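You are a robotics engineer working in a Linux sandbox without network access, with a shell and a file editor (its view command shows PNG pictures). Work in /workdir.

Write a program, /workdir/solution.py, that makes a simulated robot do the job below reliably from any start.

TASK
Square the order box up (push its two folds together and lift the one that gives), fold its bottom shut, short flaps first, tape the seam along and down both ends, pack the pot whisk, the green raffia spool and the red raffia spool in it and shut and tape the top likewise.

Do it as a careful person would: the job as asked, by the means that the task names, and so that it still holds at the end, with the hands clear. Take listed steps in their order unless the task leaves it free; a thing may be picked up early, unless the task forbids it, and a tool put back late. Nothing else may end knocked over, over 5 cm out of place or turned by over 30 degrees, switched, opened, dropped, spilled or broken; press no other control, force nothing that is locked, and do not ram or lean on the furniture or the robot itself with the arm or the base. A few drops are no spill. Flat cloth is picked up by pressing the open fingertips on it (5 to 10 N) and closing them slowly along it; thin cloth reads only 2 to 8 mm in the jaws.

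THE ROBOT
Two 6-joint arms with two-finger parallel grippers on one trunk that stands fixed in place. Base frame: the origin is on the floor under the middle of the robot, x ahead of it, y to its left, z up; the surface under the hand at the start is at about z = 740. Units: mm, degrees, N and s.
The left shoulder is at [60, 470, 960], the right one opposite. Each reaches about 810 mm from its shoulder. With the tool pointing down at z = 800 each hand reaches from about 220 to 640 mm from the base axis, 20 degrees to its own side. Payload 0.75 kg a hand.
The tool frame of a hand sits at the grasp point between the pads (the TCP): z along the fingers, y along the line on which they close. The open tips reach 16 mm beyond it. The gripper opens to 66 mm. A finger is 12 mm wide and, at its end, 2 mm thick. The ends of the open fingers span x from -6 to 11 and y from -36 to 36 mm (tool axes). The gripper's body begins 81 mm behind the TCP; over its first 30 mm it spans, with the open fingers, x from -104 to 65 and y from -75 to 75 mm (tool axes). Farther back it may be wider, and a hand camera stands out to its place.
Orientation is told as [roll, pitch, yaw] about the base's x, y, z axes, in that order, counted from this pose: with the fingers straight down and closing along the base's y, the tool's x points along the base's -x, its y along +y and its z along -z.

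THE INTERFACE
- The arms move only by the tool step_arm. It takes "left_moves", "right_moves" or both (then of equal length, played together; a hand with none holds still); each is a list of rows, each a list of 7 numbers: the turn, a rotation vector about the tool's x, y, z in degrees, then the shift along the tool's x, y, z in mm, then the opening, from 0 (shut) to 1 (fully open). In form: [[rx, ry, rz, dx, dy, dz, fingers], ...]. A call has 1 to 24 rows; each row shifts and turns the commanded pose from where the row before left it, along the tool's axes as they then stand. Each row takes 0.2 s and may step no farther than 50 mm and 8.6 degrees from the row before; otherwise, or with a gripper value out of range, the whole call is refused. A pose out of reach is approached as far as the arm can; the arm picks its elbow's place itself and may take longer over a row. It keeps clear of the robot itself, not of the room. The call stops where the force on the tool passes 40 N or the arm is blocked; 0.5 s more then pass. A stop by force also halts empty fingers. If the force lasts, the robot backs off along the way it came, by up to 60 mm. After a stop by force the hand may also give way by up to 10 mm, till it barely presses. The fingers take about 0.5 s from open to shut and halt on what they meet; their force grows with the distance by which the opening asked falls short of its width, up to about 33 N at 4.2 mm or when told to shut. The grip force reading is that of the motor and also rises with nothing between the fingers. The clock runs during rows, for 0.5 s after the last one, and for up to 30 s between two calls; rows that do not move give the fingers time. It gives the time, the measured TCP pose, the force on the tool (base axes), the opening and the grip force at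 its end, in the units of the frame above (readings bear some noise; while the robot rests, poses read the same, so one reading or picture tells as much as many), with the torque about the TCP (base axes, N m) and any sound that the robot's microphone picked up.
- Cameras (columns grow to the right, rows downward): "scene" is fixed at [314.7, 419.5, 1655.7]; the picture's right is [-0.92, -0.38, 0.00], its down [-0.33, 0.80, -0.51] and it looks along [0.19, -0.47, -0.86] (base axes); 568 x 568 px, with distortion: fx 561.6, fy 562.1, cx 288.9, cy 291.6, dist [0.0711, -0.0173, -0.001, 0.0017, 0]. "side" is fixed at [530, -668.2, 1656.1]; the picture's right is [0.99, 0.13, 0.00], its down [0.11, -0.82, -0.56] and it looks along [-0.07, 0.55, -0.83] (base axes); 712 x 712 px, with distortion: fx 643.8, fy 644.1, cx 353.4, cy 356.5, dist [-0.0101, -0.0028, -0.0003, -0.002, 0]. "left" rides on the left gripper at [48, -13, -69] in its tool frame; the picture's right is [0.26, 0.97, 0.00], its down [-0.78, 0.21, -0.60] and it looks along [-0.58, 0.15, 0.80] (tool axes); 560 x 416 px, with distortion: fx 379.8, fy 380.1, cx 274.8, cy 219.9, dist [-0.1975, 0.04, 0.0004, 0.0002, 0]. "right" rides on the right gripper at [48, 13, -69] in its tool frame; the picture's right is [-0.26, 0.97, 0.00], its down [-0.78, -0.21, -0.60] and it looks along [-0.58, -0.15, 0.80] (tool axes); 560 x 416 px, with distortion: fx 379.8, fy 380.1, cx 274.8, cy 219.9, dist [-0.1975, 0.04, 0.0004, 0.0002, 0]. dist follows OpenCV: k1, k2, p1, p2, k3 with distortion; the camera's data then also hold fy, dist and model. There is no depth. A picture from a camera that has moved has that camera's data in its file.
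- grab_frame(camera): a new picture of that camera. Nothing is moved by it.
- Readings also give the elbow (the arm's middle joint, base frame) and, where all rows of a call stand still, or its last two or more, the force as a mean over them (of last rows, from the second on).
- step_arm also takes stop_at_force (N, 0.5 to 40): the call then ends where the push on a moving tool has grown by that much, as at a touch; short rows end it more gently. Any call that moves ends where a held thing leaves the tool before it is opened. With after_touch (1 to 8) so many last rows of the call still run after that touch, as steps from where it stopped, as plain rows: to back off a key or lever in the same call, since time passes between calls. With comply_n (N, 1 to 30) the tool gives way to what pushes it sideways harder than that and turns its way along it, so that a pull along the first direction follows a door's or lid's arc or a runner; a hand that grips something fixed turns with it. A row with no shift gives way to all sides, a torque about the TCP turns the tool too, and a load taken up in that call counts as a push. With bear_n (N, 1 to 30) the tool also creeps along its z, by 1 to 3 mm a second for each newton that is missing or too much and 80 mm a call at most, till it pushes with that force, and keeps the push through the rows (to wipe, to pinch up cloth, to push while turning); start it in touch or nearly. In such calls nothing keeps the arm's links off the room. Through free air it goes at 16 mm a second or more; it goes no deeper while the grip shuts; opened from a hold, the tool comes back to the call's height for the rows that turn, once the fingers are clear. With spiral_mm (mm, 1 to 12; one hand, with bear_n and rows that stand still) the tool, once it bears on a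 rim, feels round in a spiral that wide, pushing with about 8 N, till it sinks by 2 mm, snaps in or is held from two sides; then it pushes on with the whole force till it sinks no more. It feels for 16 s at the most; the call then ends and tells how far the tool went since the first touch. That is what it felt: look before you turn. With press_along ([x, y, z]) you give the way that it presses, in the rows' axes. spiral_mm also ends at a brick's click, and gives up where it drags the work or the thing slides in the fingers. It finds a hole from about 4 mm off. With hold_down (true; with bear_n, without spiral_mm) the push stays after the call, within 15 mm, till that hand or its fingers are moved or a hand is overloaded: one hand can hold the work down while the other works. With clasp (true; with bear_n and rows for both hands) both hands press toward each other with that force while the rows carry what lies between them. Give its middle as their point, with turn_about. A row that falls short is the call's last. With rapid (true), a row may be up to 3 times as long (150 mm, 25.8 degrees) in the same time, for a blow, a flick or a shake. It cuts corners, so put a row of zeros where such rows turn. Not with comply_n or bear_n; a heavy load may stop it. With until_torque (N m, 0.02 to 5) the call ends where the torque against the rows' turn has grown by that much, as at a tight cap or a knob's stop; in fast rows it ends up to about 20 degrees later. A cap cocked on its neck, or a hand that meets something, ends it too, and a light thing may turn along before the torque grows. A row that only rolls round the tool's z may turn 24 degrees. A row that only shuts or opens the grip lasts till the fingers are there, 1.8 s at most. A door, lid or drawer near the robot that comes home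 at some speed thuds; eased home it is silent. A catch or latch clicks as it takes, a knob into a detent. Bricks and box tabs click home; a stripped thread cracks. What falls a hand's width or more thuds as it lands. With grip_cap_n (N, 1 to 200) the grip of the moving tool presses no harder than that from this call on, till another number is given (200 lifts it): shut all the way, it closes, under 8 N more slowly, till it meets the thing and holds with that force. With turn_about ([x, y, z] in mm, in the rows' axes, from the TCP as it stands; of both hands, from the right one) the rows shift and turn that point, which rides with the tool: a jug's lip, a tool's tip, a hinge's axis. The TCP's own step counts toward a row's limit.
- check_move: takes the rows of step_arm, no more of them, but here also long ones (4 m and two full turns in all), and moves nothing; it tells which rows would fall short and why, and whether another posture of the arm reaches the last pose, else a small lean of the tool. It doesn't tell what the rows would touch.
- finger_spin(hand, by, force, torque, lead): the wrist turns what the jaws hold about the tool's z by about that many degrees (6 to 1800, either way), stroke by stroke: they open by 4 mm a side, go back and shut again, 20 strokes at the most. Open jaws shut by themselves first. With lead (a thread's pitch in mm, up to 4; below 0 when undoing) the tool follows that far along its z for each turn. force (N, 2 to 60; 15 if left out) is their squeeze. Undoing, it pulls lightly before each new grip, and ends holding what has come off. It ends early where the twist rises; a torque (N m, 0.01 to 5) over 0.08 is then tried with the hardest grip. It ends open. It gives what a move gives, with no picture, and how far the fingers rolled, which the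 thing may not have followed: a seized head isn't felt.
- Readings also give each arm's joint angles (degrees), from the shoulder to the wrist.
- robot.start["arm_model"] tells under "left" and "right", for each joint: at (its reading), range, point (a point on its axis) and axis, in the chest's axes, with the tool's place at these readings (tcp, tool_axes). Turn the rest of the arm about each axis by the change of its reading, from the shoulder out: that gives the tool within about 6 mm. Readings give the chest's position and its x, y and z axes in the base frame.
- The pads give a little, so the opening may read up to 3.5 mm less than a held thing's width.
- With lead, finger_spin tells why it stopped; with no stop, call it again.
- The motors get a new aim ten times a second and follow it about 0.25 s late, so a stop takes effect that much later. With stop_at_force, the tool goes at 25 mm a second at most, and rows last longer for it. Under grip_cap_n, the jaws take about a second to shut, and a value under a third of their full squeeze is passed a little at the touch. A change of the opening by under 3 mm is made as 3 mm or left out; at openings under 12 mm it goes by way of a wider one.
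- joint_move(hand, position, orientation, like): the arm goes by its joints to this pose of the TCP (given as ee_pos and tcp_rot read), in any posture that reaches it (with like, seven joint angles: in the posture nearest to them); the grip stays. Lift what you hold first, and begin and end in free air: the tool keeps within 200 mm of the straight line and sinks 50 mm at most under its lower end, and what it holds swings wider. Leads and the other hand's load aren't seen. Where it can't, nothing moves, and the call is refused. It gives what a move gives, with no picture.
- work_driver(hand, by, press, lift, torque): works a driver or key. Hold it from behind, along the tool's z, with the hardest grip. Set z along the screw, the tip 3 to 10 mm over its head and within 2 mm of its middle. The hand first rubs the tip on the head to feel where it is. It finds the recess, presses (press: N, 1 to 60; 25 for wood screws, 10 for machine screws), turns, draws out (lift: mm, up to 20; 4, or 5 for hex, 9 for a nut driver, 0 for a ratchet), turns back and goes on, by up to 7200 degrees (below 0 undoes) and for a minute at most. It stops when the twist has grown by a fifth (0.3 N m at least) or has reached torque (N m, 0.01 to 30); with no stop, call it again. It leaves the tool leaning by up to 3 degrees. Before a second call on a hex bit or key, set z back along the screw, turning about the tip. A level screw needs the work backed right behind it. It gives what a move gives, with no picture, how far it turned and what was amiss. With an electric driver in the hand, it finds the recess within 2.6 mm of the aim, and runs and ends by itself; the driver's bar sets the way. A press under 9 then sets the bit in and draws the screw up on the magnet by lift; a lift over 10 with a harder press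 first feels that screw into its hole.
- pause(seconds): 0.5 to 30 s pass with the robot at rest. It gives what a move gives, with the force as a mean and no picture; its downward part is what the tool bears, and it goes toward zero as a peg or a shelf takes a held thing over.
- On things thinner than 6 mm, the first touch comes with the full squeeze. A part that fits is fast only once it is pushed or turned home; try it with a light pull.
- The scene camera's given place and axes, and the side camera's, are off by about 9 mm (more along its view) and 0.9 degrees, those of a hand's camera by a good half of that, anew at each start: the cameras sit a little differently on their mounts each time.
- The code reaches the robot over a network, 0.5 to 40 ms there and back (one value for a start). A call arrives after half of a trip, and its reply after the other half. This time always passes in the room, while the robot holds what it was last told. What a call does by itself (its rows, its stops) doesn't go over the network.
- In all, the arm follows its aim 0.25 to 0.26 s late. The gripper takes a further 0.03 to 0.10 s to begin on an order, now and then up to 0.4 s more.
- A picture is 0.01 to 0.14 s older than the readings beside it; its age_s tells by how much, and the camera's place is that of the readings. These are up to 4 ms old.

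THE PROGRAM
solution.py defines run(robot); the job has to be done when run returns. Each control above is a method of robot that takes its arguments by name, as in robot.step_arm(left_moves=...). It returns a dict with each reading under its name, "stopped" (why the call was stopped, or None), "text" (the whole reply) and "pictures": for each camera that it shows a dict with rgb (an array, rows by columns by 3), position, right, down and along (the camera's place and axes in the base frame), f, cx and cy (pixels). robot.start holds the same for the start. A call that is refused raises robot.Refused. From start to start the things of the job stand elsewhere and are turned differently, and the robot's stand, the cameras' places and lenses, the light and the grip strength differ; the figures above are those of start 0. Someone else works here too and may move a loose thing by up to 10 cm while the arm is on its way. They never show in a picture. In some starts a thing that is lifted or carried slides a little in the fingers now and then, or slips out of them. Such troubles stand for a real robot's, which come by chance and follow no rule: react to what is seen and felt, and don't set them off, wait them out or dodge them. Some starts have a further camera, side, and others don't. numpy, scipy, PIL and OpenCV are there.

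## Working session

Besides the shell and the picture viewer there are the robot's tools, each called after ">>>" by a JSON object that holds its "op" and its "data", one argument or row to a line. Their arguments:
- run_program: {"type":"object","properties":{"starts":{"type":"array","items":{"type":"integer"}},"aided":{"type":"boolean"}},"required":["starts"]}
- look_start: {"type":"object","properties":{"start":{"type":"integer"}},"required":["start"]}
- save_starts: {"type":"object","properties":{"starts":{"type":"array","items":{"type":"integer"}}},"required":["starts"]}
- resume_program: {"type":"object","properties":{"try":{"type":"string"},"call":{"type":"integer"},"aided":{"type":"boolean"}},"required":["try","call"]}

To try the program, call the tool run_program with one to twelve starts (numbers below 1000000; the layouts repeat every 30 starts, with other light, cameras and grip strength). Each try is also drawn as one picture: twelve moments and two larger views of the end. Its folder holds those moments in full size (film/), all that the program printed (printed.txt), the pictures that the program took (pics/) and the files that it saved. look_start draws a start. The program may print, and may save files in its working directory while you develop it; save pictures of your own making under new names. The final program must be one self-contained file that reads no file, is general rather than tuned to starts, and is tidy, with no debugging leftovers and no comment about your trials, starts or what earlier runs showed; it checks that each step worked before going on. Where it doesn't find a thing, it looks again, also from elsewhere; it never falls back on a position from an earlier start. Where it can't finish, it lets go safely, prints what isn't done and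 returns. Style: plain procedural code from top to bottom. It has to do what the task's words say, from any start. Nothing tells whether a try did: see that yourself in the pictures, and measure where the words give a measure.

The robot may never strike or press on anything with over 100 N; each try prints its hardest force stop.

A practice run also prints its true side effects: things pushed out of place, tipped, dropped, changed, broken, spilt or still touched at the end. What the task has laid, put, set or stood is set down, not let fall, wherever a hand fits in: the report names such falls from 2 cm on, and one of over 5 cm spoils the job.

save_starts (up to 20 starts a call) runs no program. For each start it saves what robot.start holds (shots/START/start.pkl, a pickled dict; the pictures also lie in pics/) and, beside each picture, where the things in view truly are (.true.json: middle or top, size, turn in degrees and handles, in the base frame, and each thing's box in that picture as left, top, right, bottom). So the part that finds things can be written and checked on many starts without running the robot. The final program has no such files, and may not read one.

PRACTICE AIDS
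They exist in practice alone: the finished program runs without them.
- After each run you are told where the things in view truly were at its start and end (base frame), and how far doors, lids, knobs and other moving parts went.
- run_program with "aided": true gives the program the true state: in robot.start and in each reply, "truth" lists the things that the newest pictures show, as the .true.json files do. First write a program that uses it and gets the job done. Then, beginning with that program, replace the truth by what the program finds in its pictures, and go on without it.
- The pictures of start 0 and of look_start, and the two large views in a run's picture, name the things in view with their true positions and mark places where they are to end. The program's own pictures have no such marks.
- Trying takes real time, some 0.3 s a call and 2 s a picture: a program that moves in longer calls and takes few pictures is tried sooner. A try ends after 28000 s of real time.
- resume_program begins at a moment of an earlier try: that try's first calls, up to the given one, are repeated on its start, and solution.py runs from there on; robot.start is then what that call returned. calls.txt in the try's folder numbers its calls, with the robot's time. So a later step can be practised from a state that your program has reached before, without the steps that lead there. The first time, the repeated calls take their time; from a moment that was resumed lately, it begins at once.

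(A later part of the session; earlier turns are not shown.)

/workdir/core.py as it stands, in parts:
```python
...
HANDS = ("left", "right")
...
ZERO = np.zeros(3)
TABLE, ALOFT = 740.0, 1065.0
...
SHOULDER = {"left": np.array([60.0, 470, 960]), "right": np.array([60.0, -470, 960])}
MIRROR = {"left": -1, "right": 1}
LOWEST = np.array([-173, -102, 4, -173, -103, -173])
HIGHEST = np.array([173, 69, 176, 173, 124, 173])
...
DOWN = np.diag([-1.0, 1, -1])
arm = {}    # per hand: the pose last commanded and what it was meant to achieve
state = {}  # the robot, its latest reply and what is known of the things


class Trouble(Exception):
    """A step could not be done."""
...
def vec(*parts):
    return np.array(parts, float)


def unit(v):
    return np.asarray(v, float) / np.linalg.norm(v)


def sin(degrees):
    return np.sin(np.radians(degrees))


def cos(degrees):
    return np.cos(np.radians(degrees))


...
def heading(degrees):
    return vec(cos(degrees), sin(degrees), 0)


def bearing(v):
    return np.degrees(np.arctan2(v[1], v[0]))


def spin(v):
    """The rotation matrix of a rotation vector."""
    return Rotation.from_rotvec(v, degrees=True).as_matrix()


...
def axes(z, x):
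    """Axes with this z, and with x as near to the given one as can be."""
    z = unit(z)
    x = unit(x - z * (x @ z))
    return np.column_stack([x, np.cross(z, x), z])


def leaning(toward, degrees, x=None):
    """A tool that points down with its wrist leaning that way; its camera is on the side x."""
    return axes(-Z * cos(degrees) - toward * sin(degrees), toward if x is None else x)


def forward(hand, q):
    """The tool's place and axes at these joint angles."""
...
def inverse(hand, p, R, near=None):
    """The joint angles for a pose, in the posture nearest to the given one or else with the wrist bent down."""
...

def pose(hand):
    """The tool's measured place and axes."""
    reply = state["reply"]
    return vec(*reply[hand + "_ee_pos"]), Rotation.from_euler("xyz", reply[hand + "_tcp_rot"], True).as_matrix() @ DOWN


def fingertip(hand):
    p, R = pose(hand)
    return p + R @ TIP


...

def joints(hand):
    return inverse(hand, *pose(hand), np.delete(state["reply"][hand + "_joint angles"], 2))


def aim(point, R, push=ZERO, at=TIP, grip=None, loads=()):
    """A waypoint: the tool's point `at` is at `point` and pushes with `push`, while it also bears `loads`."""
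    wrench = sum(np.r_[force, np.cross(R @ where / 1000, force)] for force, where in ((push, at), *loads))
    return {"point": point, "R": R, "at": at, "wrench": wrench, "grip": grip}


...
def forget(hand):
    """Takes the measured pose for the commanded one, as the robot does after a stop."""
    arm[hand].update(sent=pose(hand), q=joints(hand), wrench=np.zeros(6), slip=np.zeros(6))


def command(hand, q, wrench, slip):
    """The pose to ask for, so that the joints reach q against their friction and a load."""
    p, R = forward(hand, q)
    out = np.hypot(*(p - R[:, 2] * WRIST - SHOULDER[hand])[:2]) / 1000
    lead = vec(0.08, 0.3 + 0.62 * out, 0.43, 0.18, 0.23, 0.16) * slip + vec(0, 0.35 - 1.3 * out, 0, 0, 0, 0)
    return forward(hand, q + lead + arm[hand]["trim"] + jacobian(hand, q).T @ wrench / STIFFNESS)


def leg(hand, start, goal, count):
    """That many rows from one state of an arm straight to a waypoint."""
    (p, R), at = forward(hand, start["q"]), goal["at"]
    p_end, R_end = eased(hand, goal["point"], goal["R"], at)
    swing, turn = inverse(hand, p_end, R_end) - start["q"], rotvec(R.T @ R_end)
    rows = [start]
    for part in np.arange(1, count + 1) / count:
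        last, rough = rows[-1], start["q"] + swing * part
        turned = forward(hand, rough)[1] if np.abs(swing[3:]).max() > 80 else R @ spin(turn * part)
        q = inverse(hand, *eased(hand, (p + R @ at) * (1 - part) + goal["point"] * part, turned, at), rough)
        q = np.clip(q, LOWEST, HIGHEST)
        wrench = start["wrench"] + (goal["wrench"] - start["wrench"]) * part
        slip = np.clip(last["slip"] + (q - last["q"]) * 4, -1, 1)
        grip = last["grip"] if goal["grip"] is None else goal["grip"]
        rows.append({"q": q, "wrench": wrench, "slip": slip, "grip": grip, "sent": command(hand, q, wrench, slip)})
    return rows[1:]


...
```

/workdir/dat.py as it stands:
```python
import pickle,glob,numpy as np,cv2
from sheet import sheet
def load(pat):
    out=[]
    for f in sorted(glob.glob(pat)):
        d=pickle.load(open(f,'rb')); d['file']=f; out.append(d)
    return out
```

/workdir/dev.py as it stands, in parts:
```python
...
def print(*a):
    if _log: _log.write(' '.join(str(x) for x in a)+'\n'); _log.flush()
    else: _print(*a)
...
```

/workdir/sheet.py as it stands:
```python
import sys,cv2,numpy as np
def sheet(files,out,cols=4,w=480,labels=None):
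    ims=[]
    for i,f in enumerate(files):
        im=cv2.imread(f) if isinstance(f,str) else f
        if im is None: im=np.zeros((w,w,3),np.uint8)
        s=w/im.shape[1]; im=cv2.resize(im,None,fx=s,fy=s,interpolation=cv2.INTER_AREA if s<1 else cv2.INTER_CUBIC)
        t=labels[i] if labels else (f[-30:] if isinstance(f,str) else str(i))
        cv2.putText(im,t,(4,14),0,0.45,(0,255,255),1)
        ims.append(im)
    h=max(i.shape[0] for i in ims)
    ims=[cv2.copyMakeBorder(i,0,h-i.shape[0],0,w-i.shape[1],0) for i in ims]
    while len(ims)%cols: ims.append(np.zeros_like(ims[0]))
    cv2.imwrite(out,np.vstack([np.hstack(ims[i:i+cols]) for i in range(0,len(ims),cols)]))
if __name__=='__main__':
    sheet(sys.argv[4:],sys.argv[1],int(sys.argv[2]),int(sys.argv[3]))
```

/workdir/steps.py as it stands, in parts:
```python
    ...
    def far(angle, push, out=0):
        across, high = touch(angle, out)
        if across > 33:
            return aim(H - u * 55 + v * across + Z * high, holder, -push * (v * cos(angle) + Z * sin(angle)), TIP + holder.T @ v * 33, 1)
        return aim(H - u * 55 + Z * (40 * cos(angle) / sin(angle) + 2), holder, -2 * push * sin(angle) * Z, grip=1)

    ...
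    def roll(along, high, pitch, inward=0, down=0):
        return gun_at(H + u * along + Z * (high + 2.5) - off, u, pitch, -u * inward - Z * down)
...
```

View /workdir/v/a.png

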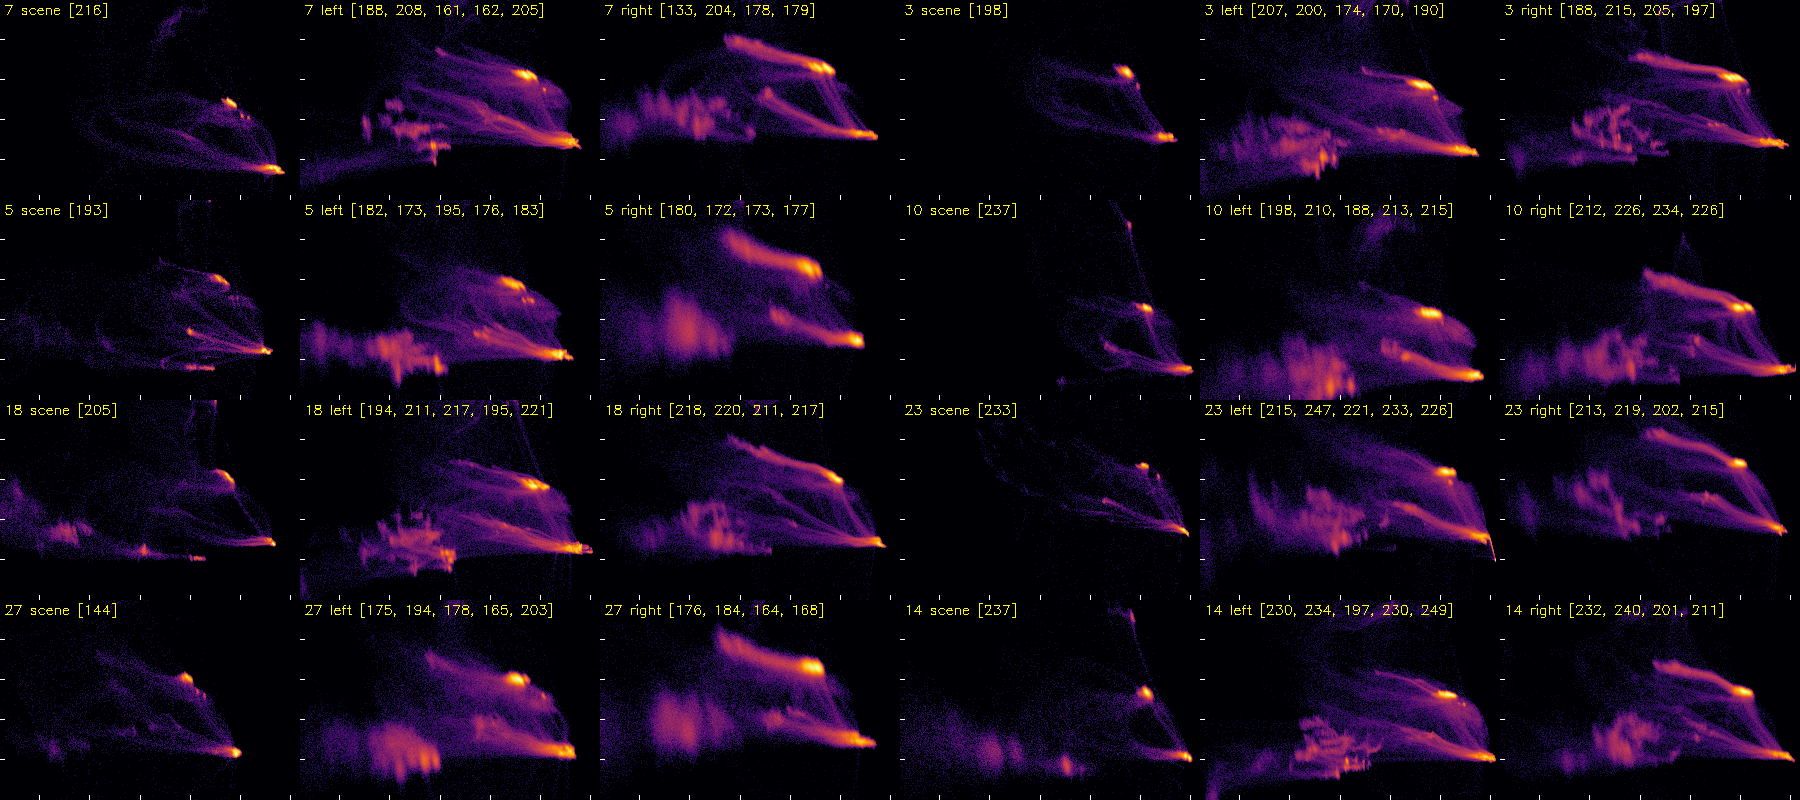

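```bash
cd /workdir && python3 - <<'E'
s=open('core.py').read()
s=s.replace('''    return Rotation.from_rotvec(v, degrees=True).as_matrix()
''','''    return cv2.Rodrigues(np.radians(v))[0]
''')
s=s.replace('''def pose(hand):
    """The tool's measured place and axes."""
    reply = state["reply"]
    return vec(*reply[hand + "_ee_pos"]), Rotation.from_euler("xyz", reply[hand + "_tcp_rot"], True).as_matrix() @ DOWN

''','''def reading(hand):
    """The tool's place and axes, and the joint angles, as the motors tell them."""
    reply = state["reply"]
    p, R = vec(*reply[hand + "_ee_pos"]), Rotation.from_euler("xyz", reply[hand + "_tcp_rot"], True).as_matrix() @ DOWN
    return p, R, inverse(hand, p, R, np.delete(reply[hand + "_joint angles"], 2))


def joints(hand):
    return reading(hand)[2] + errors[hand][6:]


def pose(hand):
    return forward(hand, joints(hand))

''')
s=s.replace('''def joints(hand):
    return inverse(hand, *pose(hand), np.delete(state["reply"][hand + "_joint angles"], 2))


''','')
s=s.replace('''arm[hand].update(sent=pose(hand), q=joints(hand)''','''arm[hand].update(sent=reading(hand)[:2], q=joints(hand)''')
s=s.replace('''    return forward(hand, q + lead + arm[hand]["trim"] +''','''    return forward(hand, q - errors[hand][6:] + lead + arm[hand]["trim"] +''')
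s=s.replace('''state = {}  # the robot, its latest reply and what is known of the things
''','''state = {}  # the robot, its latest reply and what is known of the things
# How far each camera is shifted and turned on its mount, and how far each joint lies from its reading.
errors = {"left": np.zeros(12), "right": np.zeros(12), "scene": np.zeros(6)}
''')
s=s.replace('''        p, R = pose(hand)
        p = p + Z * 25''','''        p, R, _ = reading(hand)
        p = p + Z * 25''')
s=s.replace('''        q = np.clip(q, LOWEST, HIGHEST)''','''        q = np.clip(q, LOWEST + errors[hand][6:], HIGHEST + errors[hand][6:])''')
open('core.py','w').write(s)
E
cat > see.py <<'E'


# ---------------------------------------------------------------- seeing

DARK, PLAIN, CARD, RED, GREEN, ORANGE = range(6)
CORNERS = np.array([[i, j, k] for i in (0, 1) for j in (0, 1) for k in (0, 1)])
MARGIN = 70


def look(camera):
    """A new picture without its distortion, with its pixels sorted by colour and the outlines of coloured things."""
    picture = call("grab_frame", camera=camera)["pictures"][camera]
    view = {"camera": camera, "place": picture["position"],
            "axes": np.column_stack([picture["right"], picture["down"], picture["along"]])}
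    if camera in HANDS:
        p, R, view["q"] = reading(camera)
        view.update(place=R.T @ (view["place"] - p), axes=R.T @ view["axes"])
    lens = np.array([[picture["f"], 0, picture["cx"]], [0, picture.get("fy", picture["f"]), picture["cy"]], [0, 0, 1]])
    view["lens"] = lens + MARGIN * np.outer(X + Y, Z)
    size = [length + 2 * MARGIN for length in picture["rgb"].shape[1::-1]]
    maps = cv2.initUndistortRectifyMap(lens, vec(*picture.get("dist", [0] * 5)), None, view["lens"], size, cv2.CV_32FC1)
    rgb = cv2.remap(cv2.GaussianBlur(np.float32(picture["rgb"]), (0, 0), 0.9), *maps, cv2.INTER_LINEAR)
    red, green, blue = np.log(rgb + 4).transpose(2, 0, 1)
    warmth, yellow = red - green + 0.08 * green, green - blue + 0.1 * green  # the same in light and shade
    if camera not in state["table"]:
        x, y, _ = on_level(view, np.indices(size[::-1])[::-1].T, TABLE).T
        zone = (abs(x - 450) < 150) & (abs(y + 100) < 450)
        zone &= (green > np.percentile(green[zone], 90) - 0.2) & (rgb.max(axis=2) < 252)
        state["table"][camera] = [np.median(shade[zone]) for shade in (warmth, yellow, green)]
    warmth, yellow, light = (shade - table for shade, table in zip((warmth, yellow, green), state["table"][camera]))
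    lit = rgb.max(axis=2) > 0.13 * np.exp(state["table"][camera][2])
    colours = np.select([~lit, warmth > yellow + 0.3, (warmth < -0.15) & (yellow > 0.2), (yellow > 0.4) & (warmth > 0.2),
                         warmth > 0.07, light > -1.1], [DARK, RED, GREEN, ORANGE, CARD, PLAIN], DARK)
    coloured = cv2.medianBlur(np.uint8(colours > PLAIN), 5) > 0
    clear = ~ndimage.binary_dilation(ndimage.binary_opening(colours == DARK, np.ones((4, 4))), iterations=4)
    outline = [np.argwhere(np.diff(coloured, axis=axis) & np.delete(clear, 0, axis)) + np.eye(2)[axis] / 2 for axis in (0, 1)]
    return {**view, "colours": np.uint8(colours), "outline": np.vstack(outline)[:, ::-1]}


def standpoint(view):
    """The camera's place and axes when it took the picture."""
    error = errors[view["camera"]]
    p, R = forward(view["camera"], view["q"] + error[6:]) if "q" in view else (ZERO, np.eye(3))
    return p + R @ (view["place"] + error[:3]), R @ view["axes"] @ spin(error[3:6])


def on_level(view, pixels, height):
    """Where the rays through these pixels meet a level plane."""
    eye, R = standpoint(view)
    rays = np.insert(np.asarray(pixels, float), 2, 1, axis=-1) @ (R @ np.linalg.inv(view["lens"])).T
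    return eye + rays * (height - eye[2]) / np.minimum(rays[..., 2:], -1e-3)


def silhouettes(view, parts):
    """The colour and the polygon in the picture of each convex part, the farthest first."""
    eye, R = standpoint(view)
    out = []
    for colour, points in sorted(parts, key=lambda part: -np.linalg.norm(part[1].mean(axis=0) - eye)):
        seen = (points - eye) @ R @ view["lens"].T
        pixels = seen[:, :2] / np.maximum(seen[:, 2:], 15)
        out.append((colour, pixels[cv2.convexHull(np.float32(pixels), returnPoints=False)[:, 0]]))
    return out


def outside(view, parts, pixels):
    """How far each pixel lies outside the parts' silhouette; below 0 within it."""
    distance = np.full(len(pixels), 1e3)
    for _, polygon in silhouettes(view, parts):
        sides = np.roll(polygon, -1, axis=0) - polygon
        normals = sides[:, ::-1] * [1, -1] / (np.hypot(*sides.T)[:, None] + 1e-9)
        distance = np.minimum(distance, (pixels @ normals.T - (polygon * normals).sum(axis=1)).max(axis=1))
    return distance


def match(views, parts):
    """From -1 to 1: how much of what the parts would cover has their colours. What is hidden counts as 0."""
    score = area = 0
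    for view in views:
        seen = view["colours"][::2, ::2]
        drawn = np.zeros(seen.shape, np.uint8)
        for colour, polygon in silhouettes(view, parts):
            cv2.fillConvexPoly(drawn, np.int32(polygon * 8), colour, shift=4)
        seen, drawn = seen[drawn > 0], drawn[drawn > 0]
        weight = np.where(drawn == CARD, 1, 2)
        score += weight @ ((seen == drawn) * 1.0 - (seen == PLAIN) - 0.3 * ((seen > PLAIN) & (seen != drawn)))
        area += weight @ np.where(seen == DARK, 0.25, 1)
    return score / (area + 20)


def fit(views, shape, guess, spread, reach=(30, 10, 4)):
    """The numbers, within about `spread` of the guess, with which shape(*numbers) has the outlines seen."""
    change = np.zeros(len(guess))
    for limit in reach:
        parts = shape(*(guess + change * spread))
        near = [view["outline"][np.abs(outside(view, parts, view["outline"])) < limit * 1.5] for view in views]
        near = [pixels[::len(pixels) // 250 + 1] for pixels in near]

        def misses(change):
            parts = shape(*(guess + change * spread))
            miss = np.concatenate([outside(view, parts, pixels) for view, pixels in zip(views, near)]) / (limit / 3)
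            return np.r_[np.sign(miss) * np.sqrt(np.log1p(miss ** 2)) * 0.3, change]
        change = least_squares(misses, change, max_nfev=12, xtol=1e-4, ftol=1e-3).x
    return guess + change * spread


def block(corner, *edges):
    return corner + CORNERS @ np.array(edges)


def cylinder(start, end, radius, end_radius=None):
    ring = np.array([heading(angle) for angle in range(0, 360, 18)]) @ axes(end - start, vec(0.3, 0.1, 0.9)).T
    return np.vstack([start + ring * radius, end + ring * (end_radius or radius)])


DIM = dict(lh=61, lw=135.5, ll=74, sh=57, sw=69, sl=72)


def box_parts(middle, u, w, corner, near=(0, 0, 0, 0), far=(0, 0, 0, 0)):
    """The box with its long walls along u. The left, right, front and back flaps on the side w are `near`."""
    n = np.cross(w, u)
    across = u * cos(corner) + n * sin(corner)
    walls, flaps = [], []
    for index, side in enumerate((-1, 1, -1, 1)):
        centre, along, out, width, height, flap, length = (
            (middle + side * u * 137.5, across, side * np.cross(across, w), 75, DIM['sh'], DIM['sw'], DIM['sl']) if index < 2 else
            (middle + side * across * 75, u, side * n, 137.5, DIM['lh'], DIM['lw'], DIM['ll']))
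        walls.append(block(centre - along * width - w * height, along * 2 * width, w * 2 * height, out * 3.5))
        for end, angle in ((w, near[index]), (-w, far[index])):
            flaps.append(block(centre + end * height - along * flap, along * 2 * flap,
                               (end * cos(angle) - out * sin(angle)) * length, (out * cos(angle) + end * sin(angle)) * 3.5))
    return [(CARD, points) for points in (np.vstack(walls), *flaps)]


def lying_box(x, y, yaw, corner=2.2):
    u = heading(yaw)
    return box_parts(vec(x, y, TABLE + 3.5 + 75 * sin(corner)), u, np.cross(u, Z), corner)


def gaze(hand, eye, target, roll=0):
    """A waypoint that puts the hand's camera at `eye` and has it look at `target`."""
    along = unit(target - eye)
    R = spin(along * roll) @ axes(along, -Z) @ axes(vec(-0.58, -0.15 * MIRROR[hand], 0.8), X).T
    return aim(eye, R, at=vec(48, 13 * MIRROR[hand], -69), grip=1)


def viewpoint(hand, target, back, aside, height, roll):
    """A view of the target from that far back toward the hand's shoulder and that far to the side."""
    out = (target - SHOULDER[hand])[:2]
    radius = np.clip(np.linalg.norm(out) - back, 260, 500)
    eye = SHOULDER[hand] + heading(bearing(out) + np.degrees(aside * MIRROR[hand] / radius)) * radius
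    return gaze(hand, vec(*eye[:2], height), target, roll * MIRROR[hand])


def parked(hand):
    return aim(vec(210, -430 * MIRROR[hand], ALOFT), leaning(-X, 0, vec(-1, MIRROR[hand], 0)), grip=1)
E
cat > off.py <<'E'
# offline harness: exec core+see and feed pickles
import sys,time
from dat import *
exec(open('/workdir/core.py').read()+open('/workdir/see.py').read())
np.set_printoptions(precision=1,suppress=True,linewidth=200)
def reset():
    state.update(table={})
    for k in errors: errors[k]=errors[k]*0
def view_of(d):
    global call,reading
    call=lambda *a,**k:{'pictures':{d['name']:d['cam']}}
    reading=lambda h:d['read'][h] if 'read' in d else (*d['pose'][h],d['q'][h])
    v=look(d['name']); v['d']=d; return v
PAL=np.uint8([[0,0,0],[200,200,200],[80,130,170],[0,0,255],[0,200,0],[0,150,255]])
def draw(v,parts=(),raw=False,crop=None):
    if raw:
        c=v['d']['cam']; K=np.array([[c['f'],0,c['cx']],[0,c['fy'],c['cy']],[0,0,1]])
        im=cv2.remap(c['rgb'][...,::-1].copy(),*cv2.initUndistortRectifyMap(K,c['dist'],None,v['lens'],v['colours'].shape[::-1],cv2.CV_32FC1),1)
    else:
        im=PAL[v['colours']]; o=np.int32(v['outline']); im[o[:,1],o[:,0]]=(255,0,255)
    k=2; im=cv2.resize(im,None,fx=k,fy=k,interpolation=cv2.INTER_CUBIC if raw else cv2.INTER_NEAREST); S=silhouettes(v,parts)
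    for _,p in S: cv2.polylines(im,[np.int32((p*k+(k-1)/2)*16)],True,(255,255,0),1,cv2.LINE_AA,4)
    if crop is not None and S:
        P=np.vstack([p for _,p in S])*k; c=(P.min(0)+P.max(0))/2; r=np.ptp(P,axis=0).max()/2+crop
        im=cv2.getRectSubPix(im,(int(min(2*r,1400)),)*2,(float(c[0]),float(c[1])))
    return im
def true_box(T):
    b=T['order box']; c=np.array(b['centre']); piv=np.array(T['front bottom flap']['pivot'])
    u=heading(b['yaw']); w=unit(piv-c); w=unit(w-u*(w@u)); n=np.cross(w,u); th=T['left wall']['now']
    return c+75*(u*cos(th)+n*sin(th))+n*1.75,u,w,th
E
cat > c4.py <<'E'
exec(open('off.py').read())
ims=[]
for s in map(int,sys.argv[1:]):
    reset()
    for d in load('runs/050_start%d/data/*.pkl'%s):
        if d['name']=='side': continue
        t=time.time(); v=view_of(d)
        if d['tag'] in('park','goods','gun','pot whisk') or d['file'][-13:-10] in('007','009','/00','029'):
            C,u,w,th=true_box(d['truth']); ims.append(draw(v,lying_box(*C[:2],bearing(u))))
    print(time.time()-t,state['table'])
sheet(ims[:18],'v/a.png',6,330,['']*99)
E
python3 c4.py 7 5 27
```

```text
0.04602837562561035 {'scene': [np.float32(0.40549818), np.float32(0.6196672), np.float32(5.339603)], 'left': [np.float32(0.46613747), np.float32(0.67803335), np.float32(5.2483187)], 'right': [np.float32(0.60926807), np.float32(0.8185297), np.float32(4.7886972)]}
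0.04974222183227539 {'scene': [np.float32(0.44191363), np.float32(0.6891938), np.float32(5.2368116)], 'left': [np.float32(0.42712614), np.float32(0.6577342), np.float32(5.193256)], 'right': [np.float32(0.4637103), np.float32(0.6946211), np.float32(5.181901)]}
0.044844627380371094 {'scene': [np.float32(0.4151569), np.float32(0.6410639), np.float32(4.9554377)], 'left': [np.float32(0.4374603), np.float32(0.66145194), np.float32(5.1751866)], 'right': [np.float32(0.46123412), np.float32(0.68760103), np.float32(5.1711)]}
```

View /workdir/v/a.png

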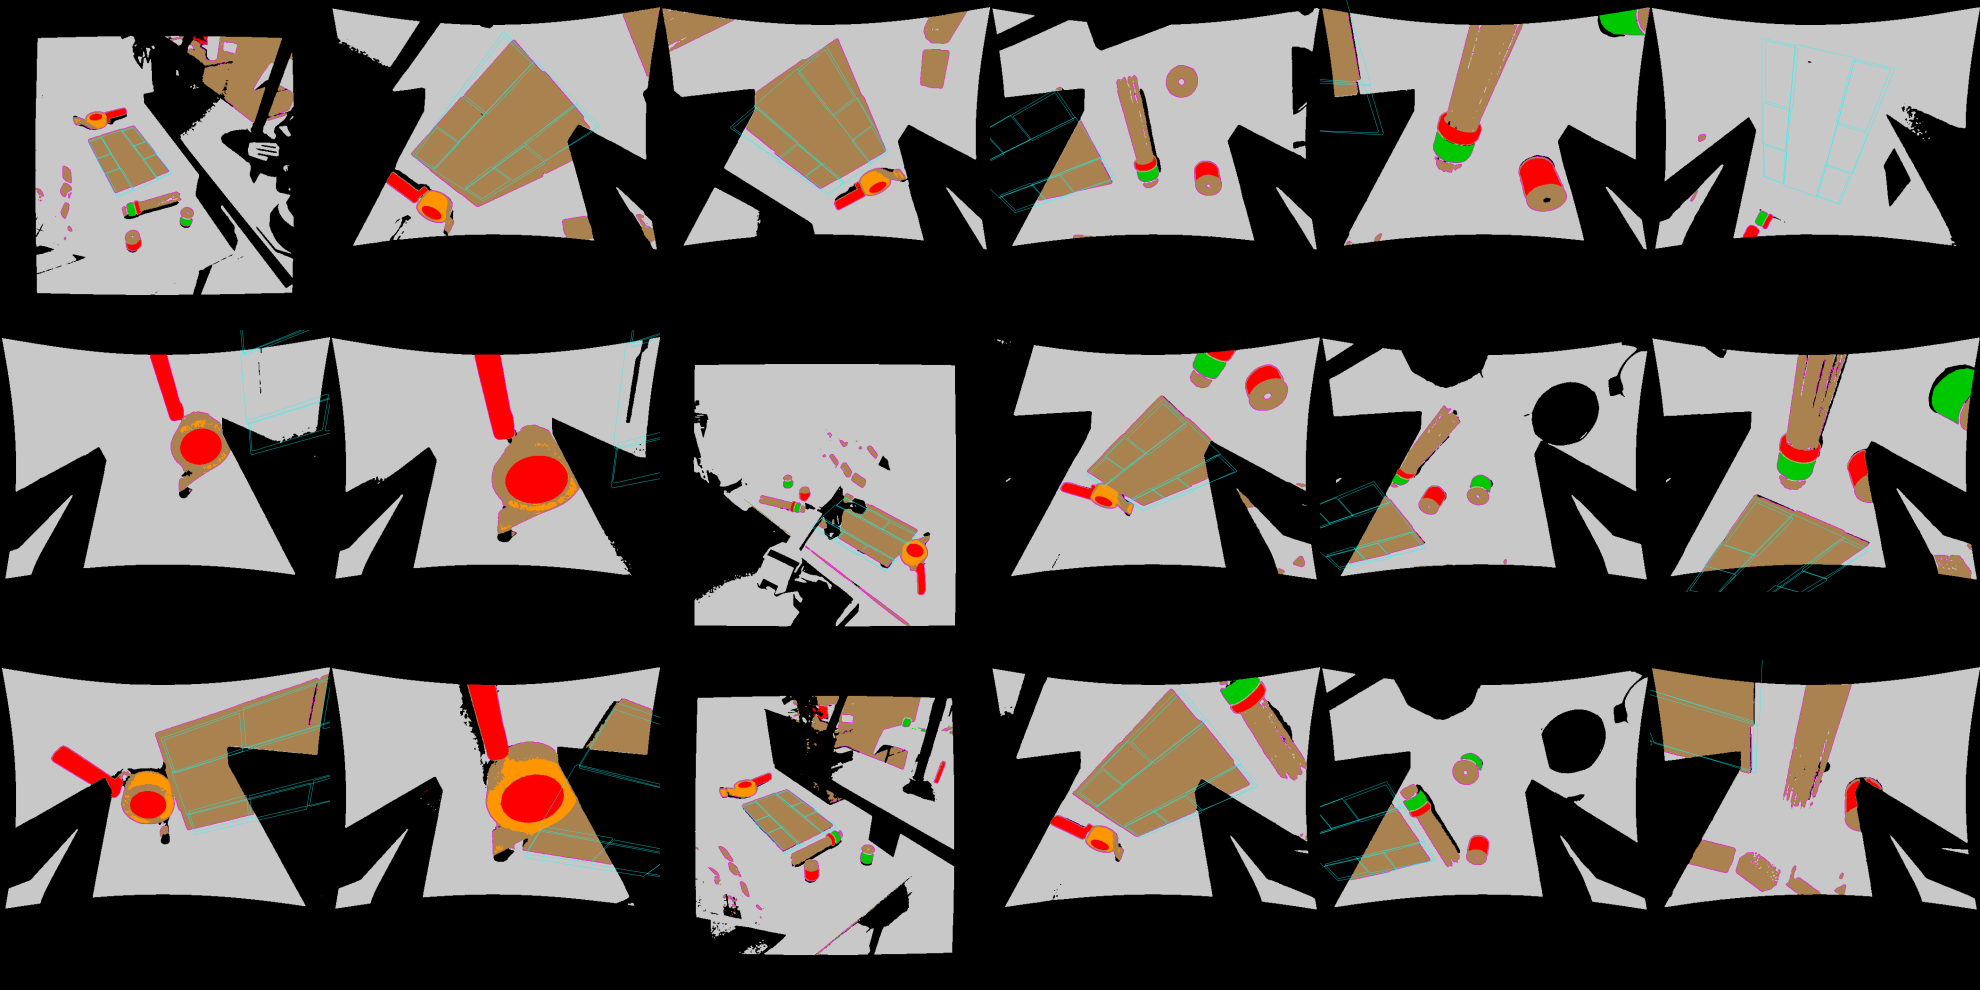

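```bash
cd /workdir && python3 - <<'E'
s=open('see.py').read()
s=s.replace('np.percentile(green[zone], 90) - 0.2','np.percentile(green[zone], 96) - 0.2').replace('(yellow > 0.4) & (warmth > 0.2)','(yellow > 0.33) & (warmth > 0.2)')
s=s.replace('''def gaze(''','''def calibrate(views, box):
    """Finds the flat box and, from how it looks from many sides, the errors of the cameras and the joints."""
    def shape(x, y, yaw, *rest):
        errors["left"], errors["right"], errors["scene"] = np.split(vec(*rest), (12, 24))
        return lying_box(x, y, yaw)
    hand = [2.5, 2.5, 2.5, 0.4, 0.4, 0.4, 1, 0.8, 0.8, 3, 2, 3]
    spread = vec(50, 50, 10, *hand, *hand, 9, 9, 9, 1, 1, 1)
    numbers = fit(views, shape, np.r_[box, np.zeros(30)], spread, (40, 15, 6, 3))
    shape(*numbers)
    return numbers[:3]


def gaze(''')
open('see.py','w').write(s)
E
cat > c5.py <<'E'
exec(open('off.py').read())
ims=[]; E={}
for s in map(int,sys.argv[1:]):
    reset(); ds=[d for d in load('runs/050_start%d/data/*.pkl'%s) if d['name']!='side']
    for d in ds:
        if d['tag'] in('goods','gun'): view_of(d)
    vs=[view_of(d) for d in ds if d['tag'] in('park','cal')]
    C,u,w,th=true_box(ds[-1]['truth']); t=time.time()
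    g=max(((x,y,a) for x in range(300,640,40) for y in range(-460,80,40) for a in range(-126,-50,12)),key=lambda g:match(vs[:1],lying_box(*g))); t1=time.time()
    g=fit(vs[:1],lying_box,vec(*g),vec(50,50,10)); b=calibrate(vs,g); P=lying_box(*b)
    print(s,'%.1f %.1f'%(t1-t,time.time()-t1),'scene',g-vec(*C[:2],bearing(u)),'cal',b-vec(*C[:2],bearing(u)),'match %.2f'%match(vs,P))
    for k in errors: print('    ',k,errors[k])
    r=[outside(v,P,v['outline']) for v in vs]; print('    res',[ '%.1f/%.1f'%(np.mean(x[abs(x)<4]),np.std(x[abs(x)<4])) for x in r])
    E[s]=(dict(errors),dict(state['table']),b)
    if not ims: ims=[draw(v,P,True,20) for v in vs]
pickle.dump(E,open('cal.pkl','wb'))
sheet(ims,'v/a.png',3,600,['']*99)
E
python3 c5.py 7 3 5 10 18 23 27 14
```

```text
7 0.6 4.8 scene [  0.1 -17.4  -0.7] cal [-6.2 -0.1 -0.2] match 0.95
     left [-3.3  1.   7.6  0.  -0.6 -0.5 -1.   1.  -1.2  3.7  2.   3.5]
     right [-0.4  0.5 -4.5  0.1 -0.2 -0.1  1.7  0.8 -0.3 -4.5  1.2  2.4]
     scene [-1.2 20.   3.5  0.2  0.2 -0.5]
    res ['-0.5/0.7', '-0.2/1.3', '-0.4/2.1', '0.7/1.2', '0.0/0.9', '-0.3/0.8', '0.3/0.7', '-0.0/0.7', '-0.4/0.6']
3 1.1 5.9 scene [ -6.9 -13.7  -0. ] cal [ 3.1 -6.4  0.7] match 0.94
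     left [ 2.  -0.3 -3.9  0.1 -0.1  0.  -1.1  0.  -0.4  3.8 -0.7 -3.8]
     right [-3.6 -0.8  1.4 -0.2 -0.2 -0.2 -1.   0.3 -0.1  0.   0.7 -1.2]
     scene [-0.2  2.9 -4.5  0.3  0.5 -0.8]
    res ['-0.0/0.6', '-0.0/0.9', '-0.2/1.0', '0.1/0.7', '-0.6/0.9', '-0.3/1.1', '-0.2/1.0', '0.1/0.7', '-0.2/0.7']
5 1.0 8.2 scene [27.  7. -1.] cal [ -1.2 -12.2  -1.3] match 0.78
     left [-0.8  0.1 -1.2 -0.1  0.1  0.1  0.8  0.2 -0.1 -0.8 -1.6 -0.4]
     right [-4.2 -1.   0.7 -0.8 -0.2 -0.   3.3  0.4  0.4 -4.  -1.1  5.3]
     scene [-7.8 -2.2  1.1 -0.7  0.1  0.3]
    res ['-0.2/0.7', '0.6/1.6', '0.0/1.1', '0.2/0.8', '-0.6/1.4', '-0.2/1.2', '-0.2/1.0', '-0.2/2.1', '0.7/1.5']
10 1.1 3.8 scene [-16.7  20.8   0.1] cal [ 6.  -4.1 -0.1] match 0.94
     left [ 2.5  0.3 -2.3  0.1  0.3  0.2 -0.3 -0.6  0.5  0.3 -0.7  1.1]
     right [ 1.4  1.6 -3.5  0.2 -0.1 -0.1 -1.   0.4 -0.   1.1 -1.3 -2. ]
     scene [  7.3 -10.5  -0.3  -0.4   1.1  -0.5]
    res ['0.1/0.6', '-0.1/1.0', '-0.4/1.1', '-0.0/0.8', '-0.6/1.2', '-0.3/1.1', '-0.1/0.8', '0.0/0.9', '-0.3/0.8']
18 0.7 4.1 scene [ 3.9 17.7 -0.6] cal [ 7.8 -5.8 -1.3] match 0.94
     left [ 2.5  1.6  2.5 -0.   0.4  0.1  0.6  0.6 -0.5 -0.7 -3.   3.7]
     right [ 0.6 -1.4 -1.4 -0.2 -0.1 -0.1 -1.6  0.6 -0.9  1.9  0.8 -1.8]
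     scene [ -2.7 -10.1   2.2  -0.4   0.9   0.6]
    res ['-0.4/0.9', '-0.2/1.2', '-0.5/1.3', '0.3/0.7', '-0.1/1.1', '-0.1/0.7', '0.0/0.8', '-0.0/0.9', '-0.2/0.9']
23 0.9 4.0 scene [-9.7 -0.7  0.1] cal [-8.9 -4.4 -0.4] match 0.95
     left [-2.9 -1.9 -1.  -0.4 -0.3 -0.1 -0.1  0.3 -0.4  2.4  0.7 -1.1]
     right [-3.1 -2.3  1.   0.1 -0.   0.1  0.2  0.6  0.7 -0.7  0.7  1.9]
     scene [ 1.8 -5.4 -5.4  0.2  0.   0.5]
    res ['0.1/0.5', '-0.0/1.2', '-0.2/1.1', '0.2/0.7', '-0.2/0.7', '-0.1/1.0', '0.3/0.8', '0.0/0.8', '0.0/0.7']
27 0.8 3.8 scene [ -0.6 -15.5   0.4] cal [-1.5 -5.4 -0.1] match 0.95
     left [ 2.7  3.1  0.9  0.   0.4  0.2  0.7 -0.   0.  -1.2 -0.5  0.1]
     right [ 4.   1.9 -1.5  0.2  0.1  0.1 -0.7  0.4  0.1  0.6  0.2  0.4]
     scene [ 7.9 16.1  2.5  0.3  0.2 -0.1]
    res ['-0.4/0.5', '-0.2/1.0', '-0.2/0.8', '-0.1/0.7', '-0.5/1.1', '-0.2/0.7', '0.1/0.8', '0.1/0.9', '-0.3/0.8']
14 0.6 3.2 scene [ 9.8 -1.6 -0.3] cal [-2.7 -6.1 -0.5] match 0.94
     left [-3.7 -0.1 -0.5 -0.2  0.2  0.2  1.   0.9 -0.6 -1.9 -0.8 -1.3]
     right [-1.2  1.5 -4.1 -0.2  0.1 -0.  -0.7  0.8  0.  -1.4  2.  -1.4]
     scene [-8.4 -6.   3.1 -0.1 -0.3  0.3]
    res ['-0.2/0.6', '0.1/1.1', '0.2/1.2', '0.0/0.9', '-0.1/0.7', '-0.1/0.7', '0.3/0.8', '-0.1/0.9', '-0.2/0.7']
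```

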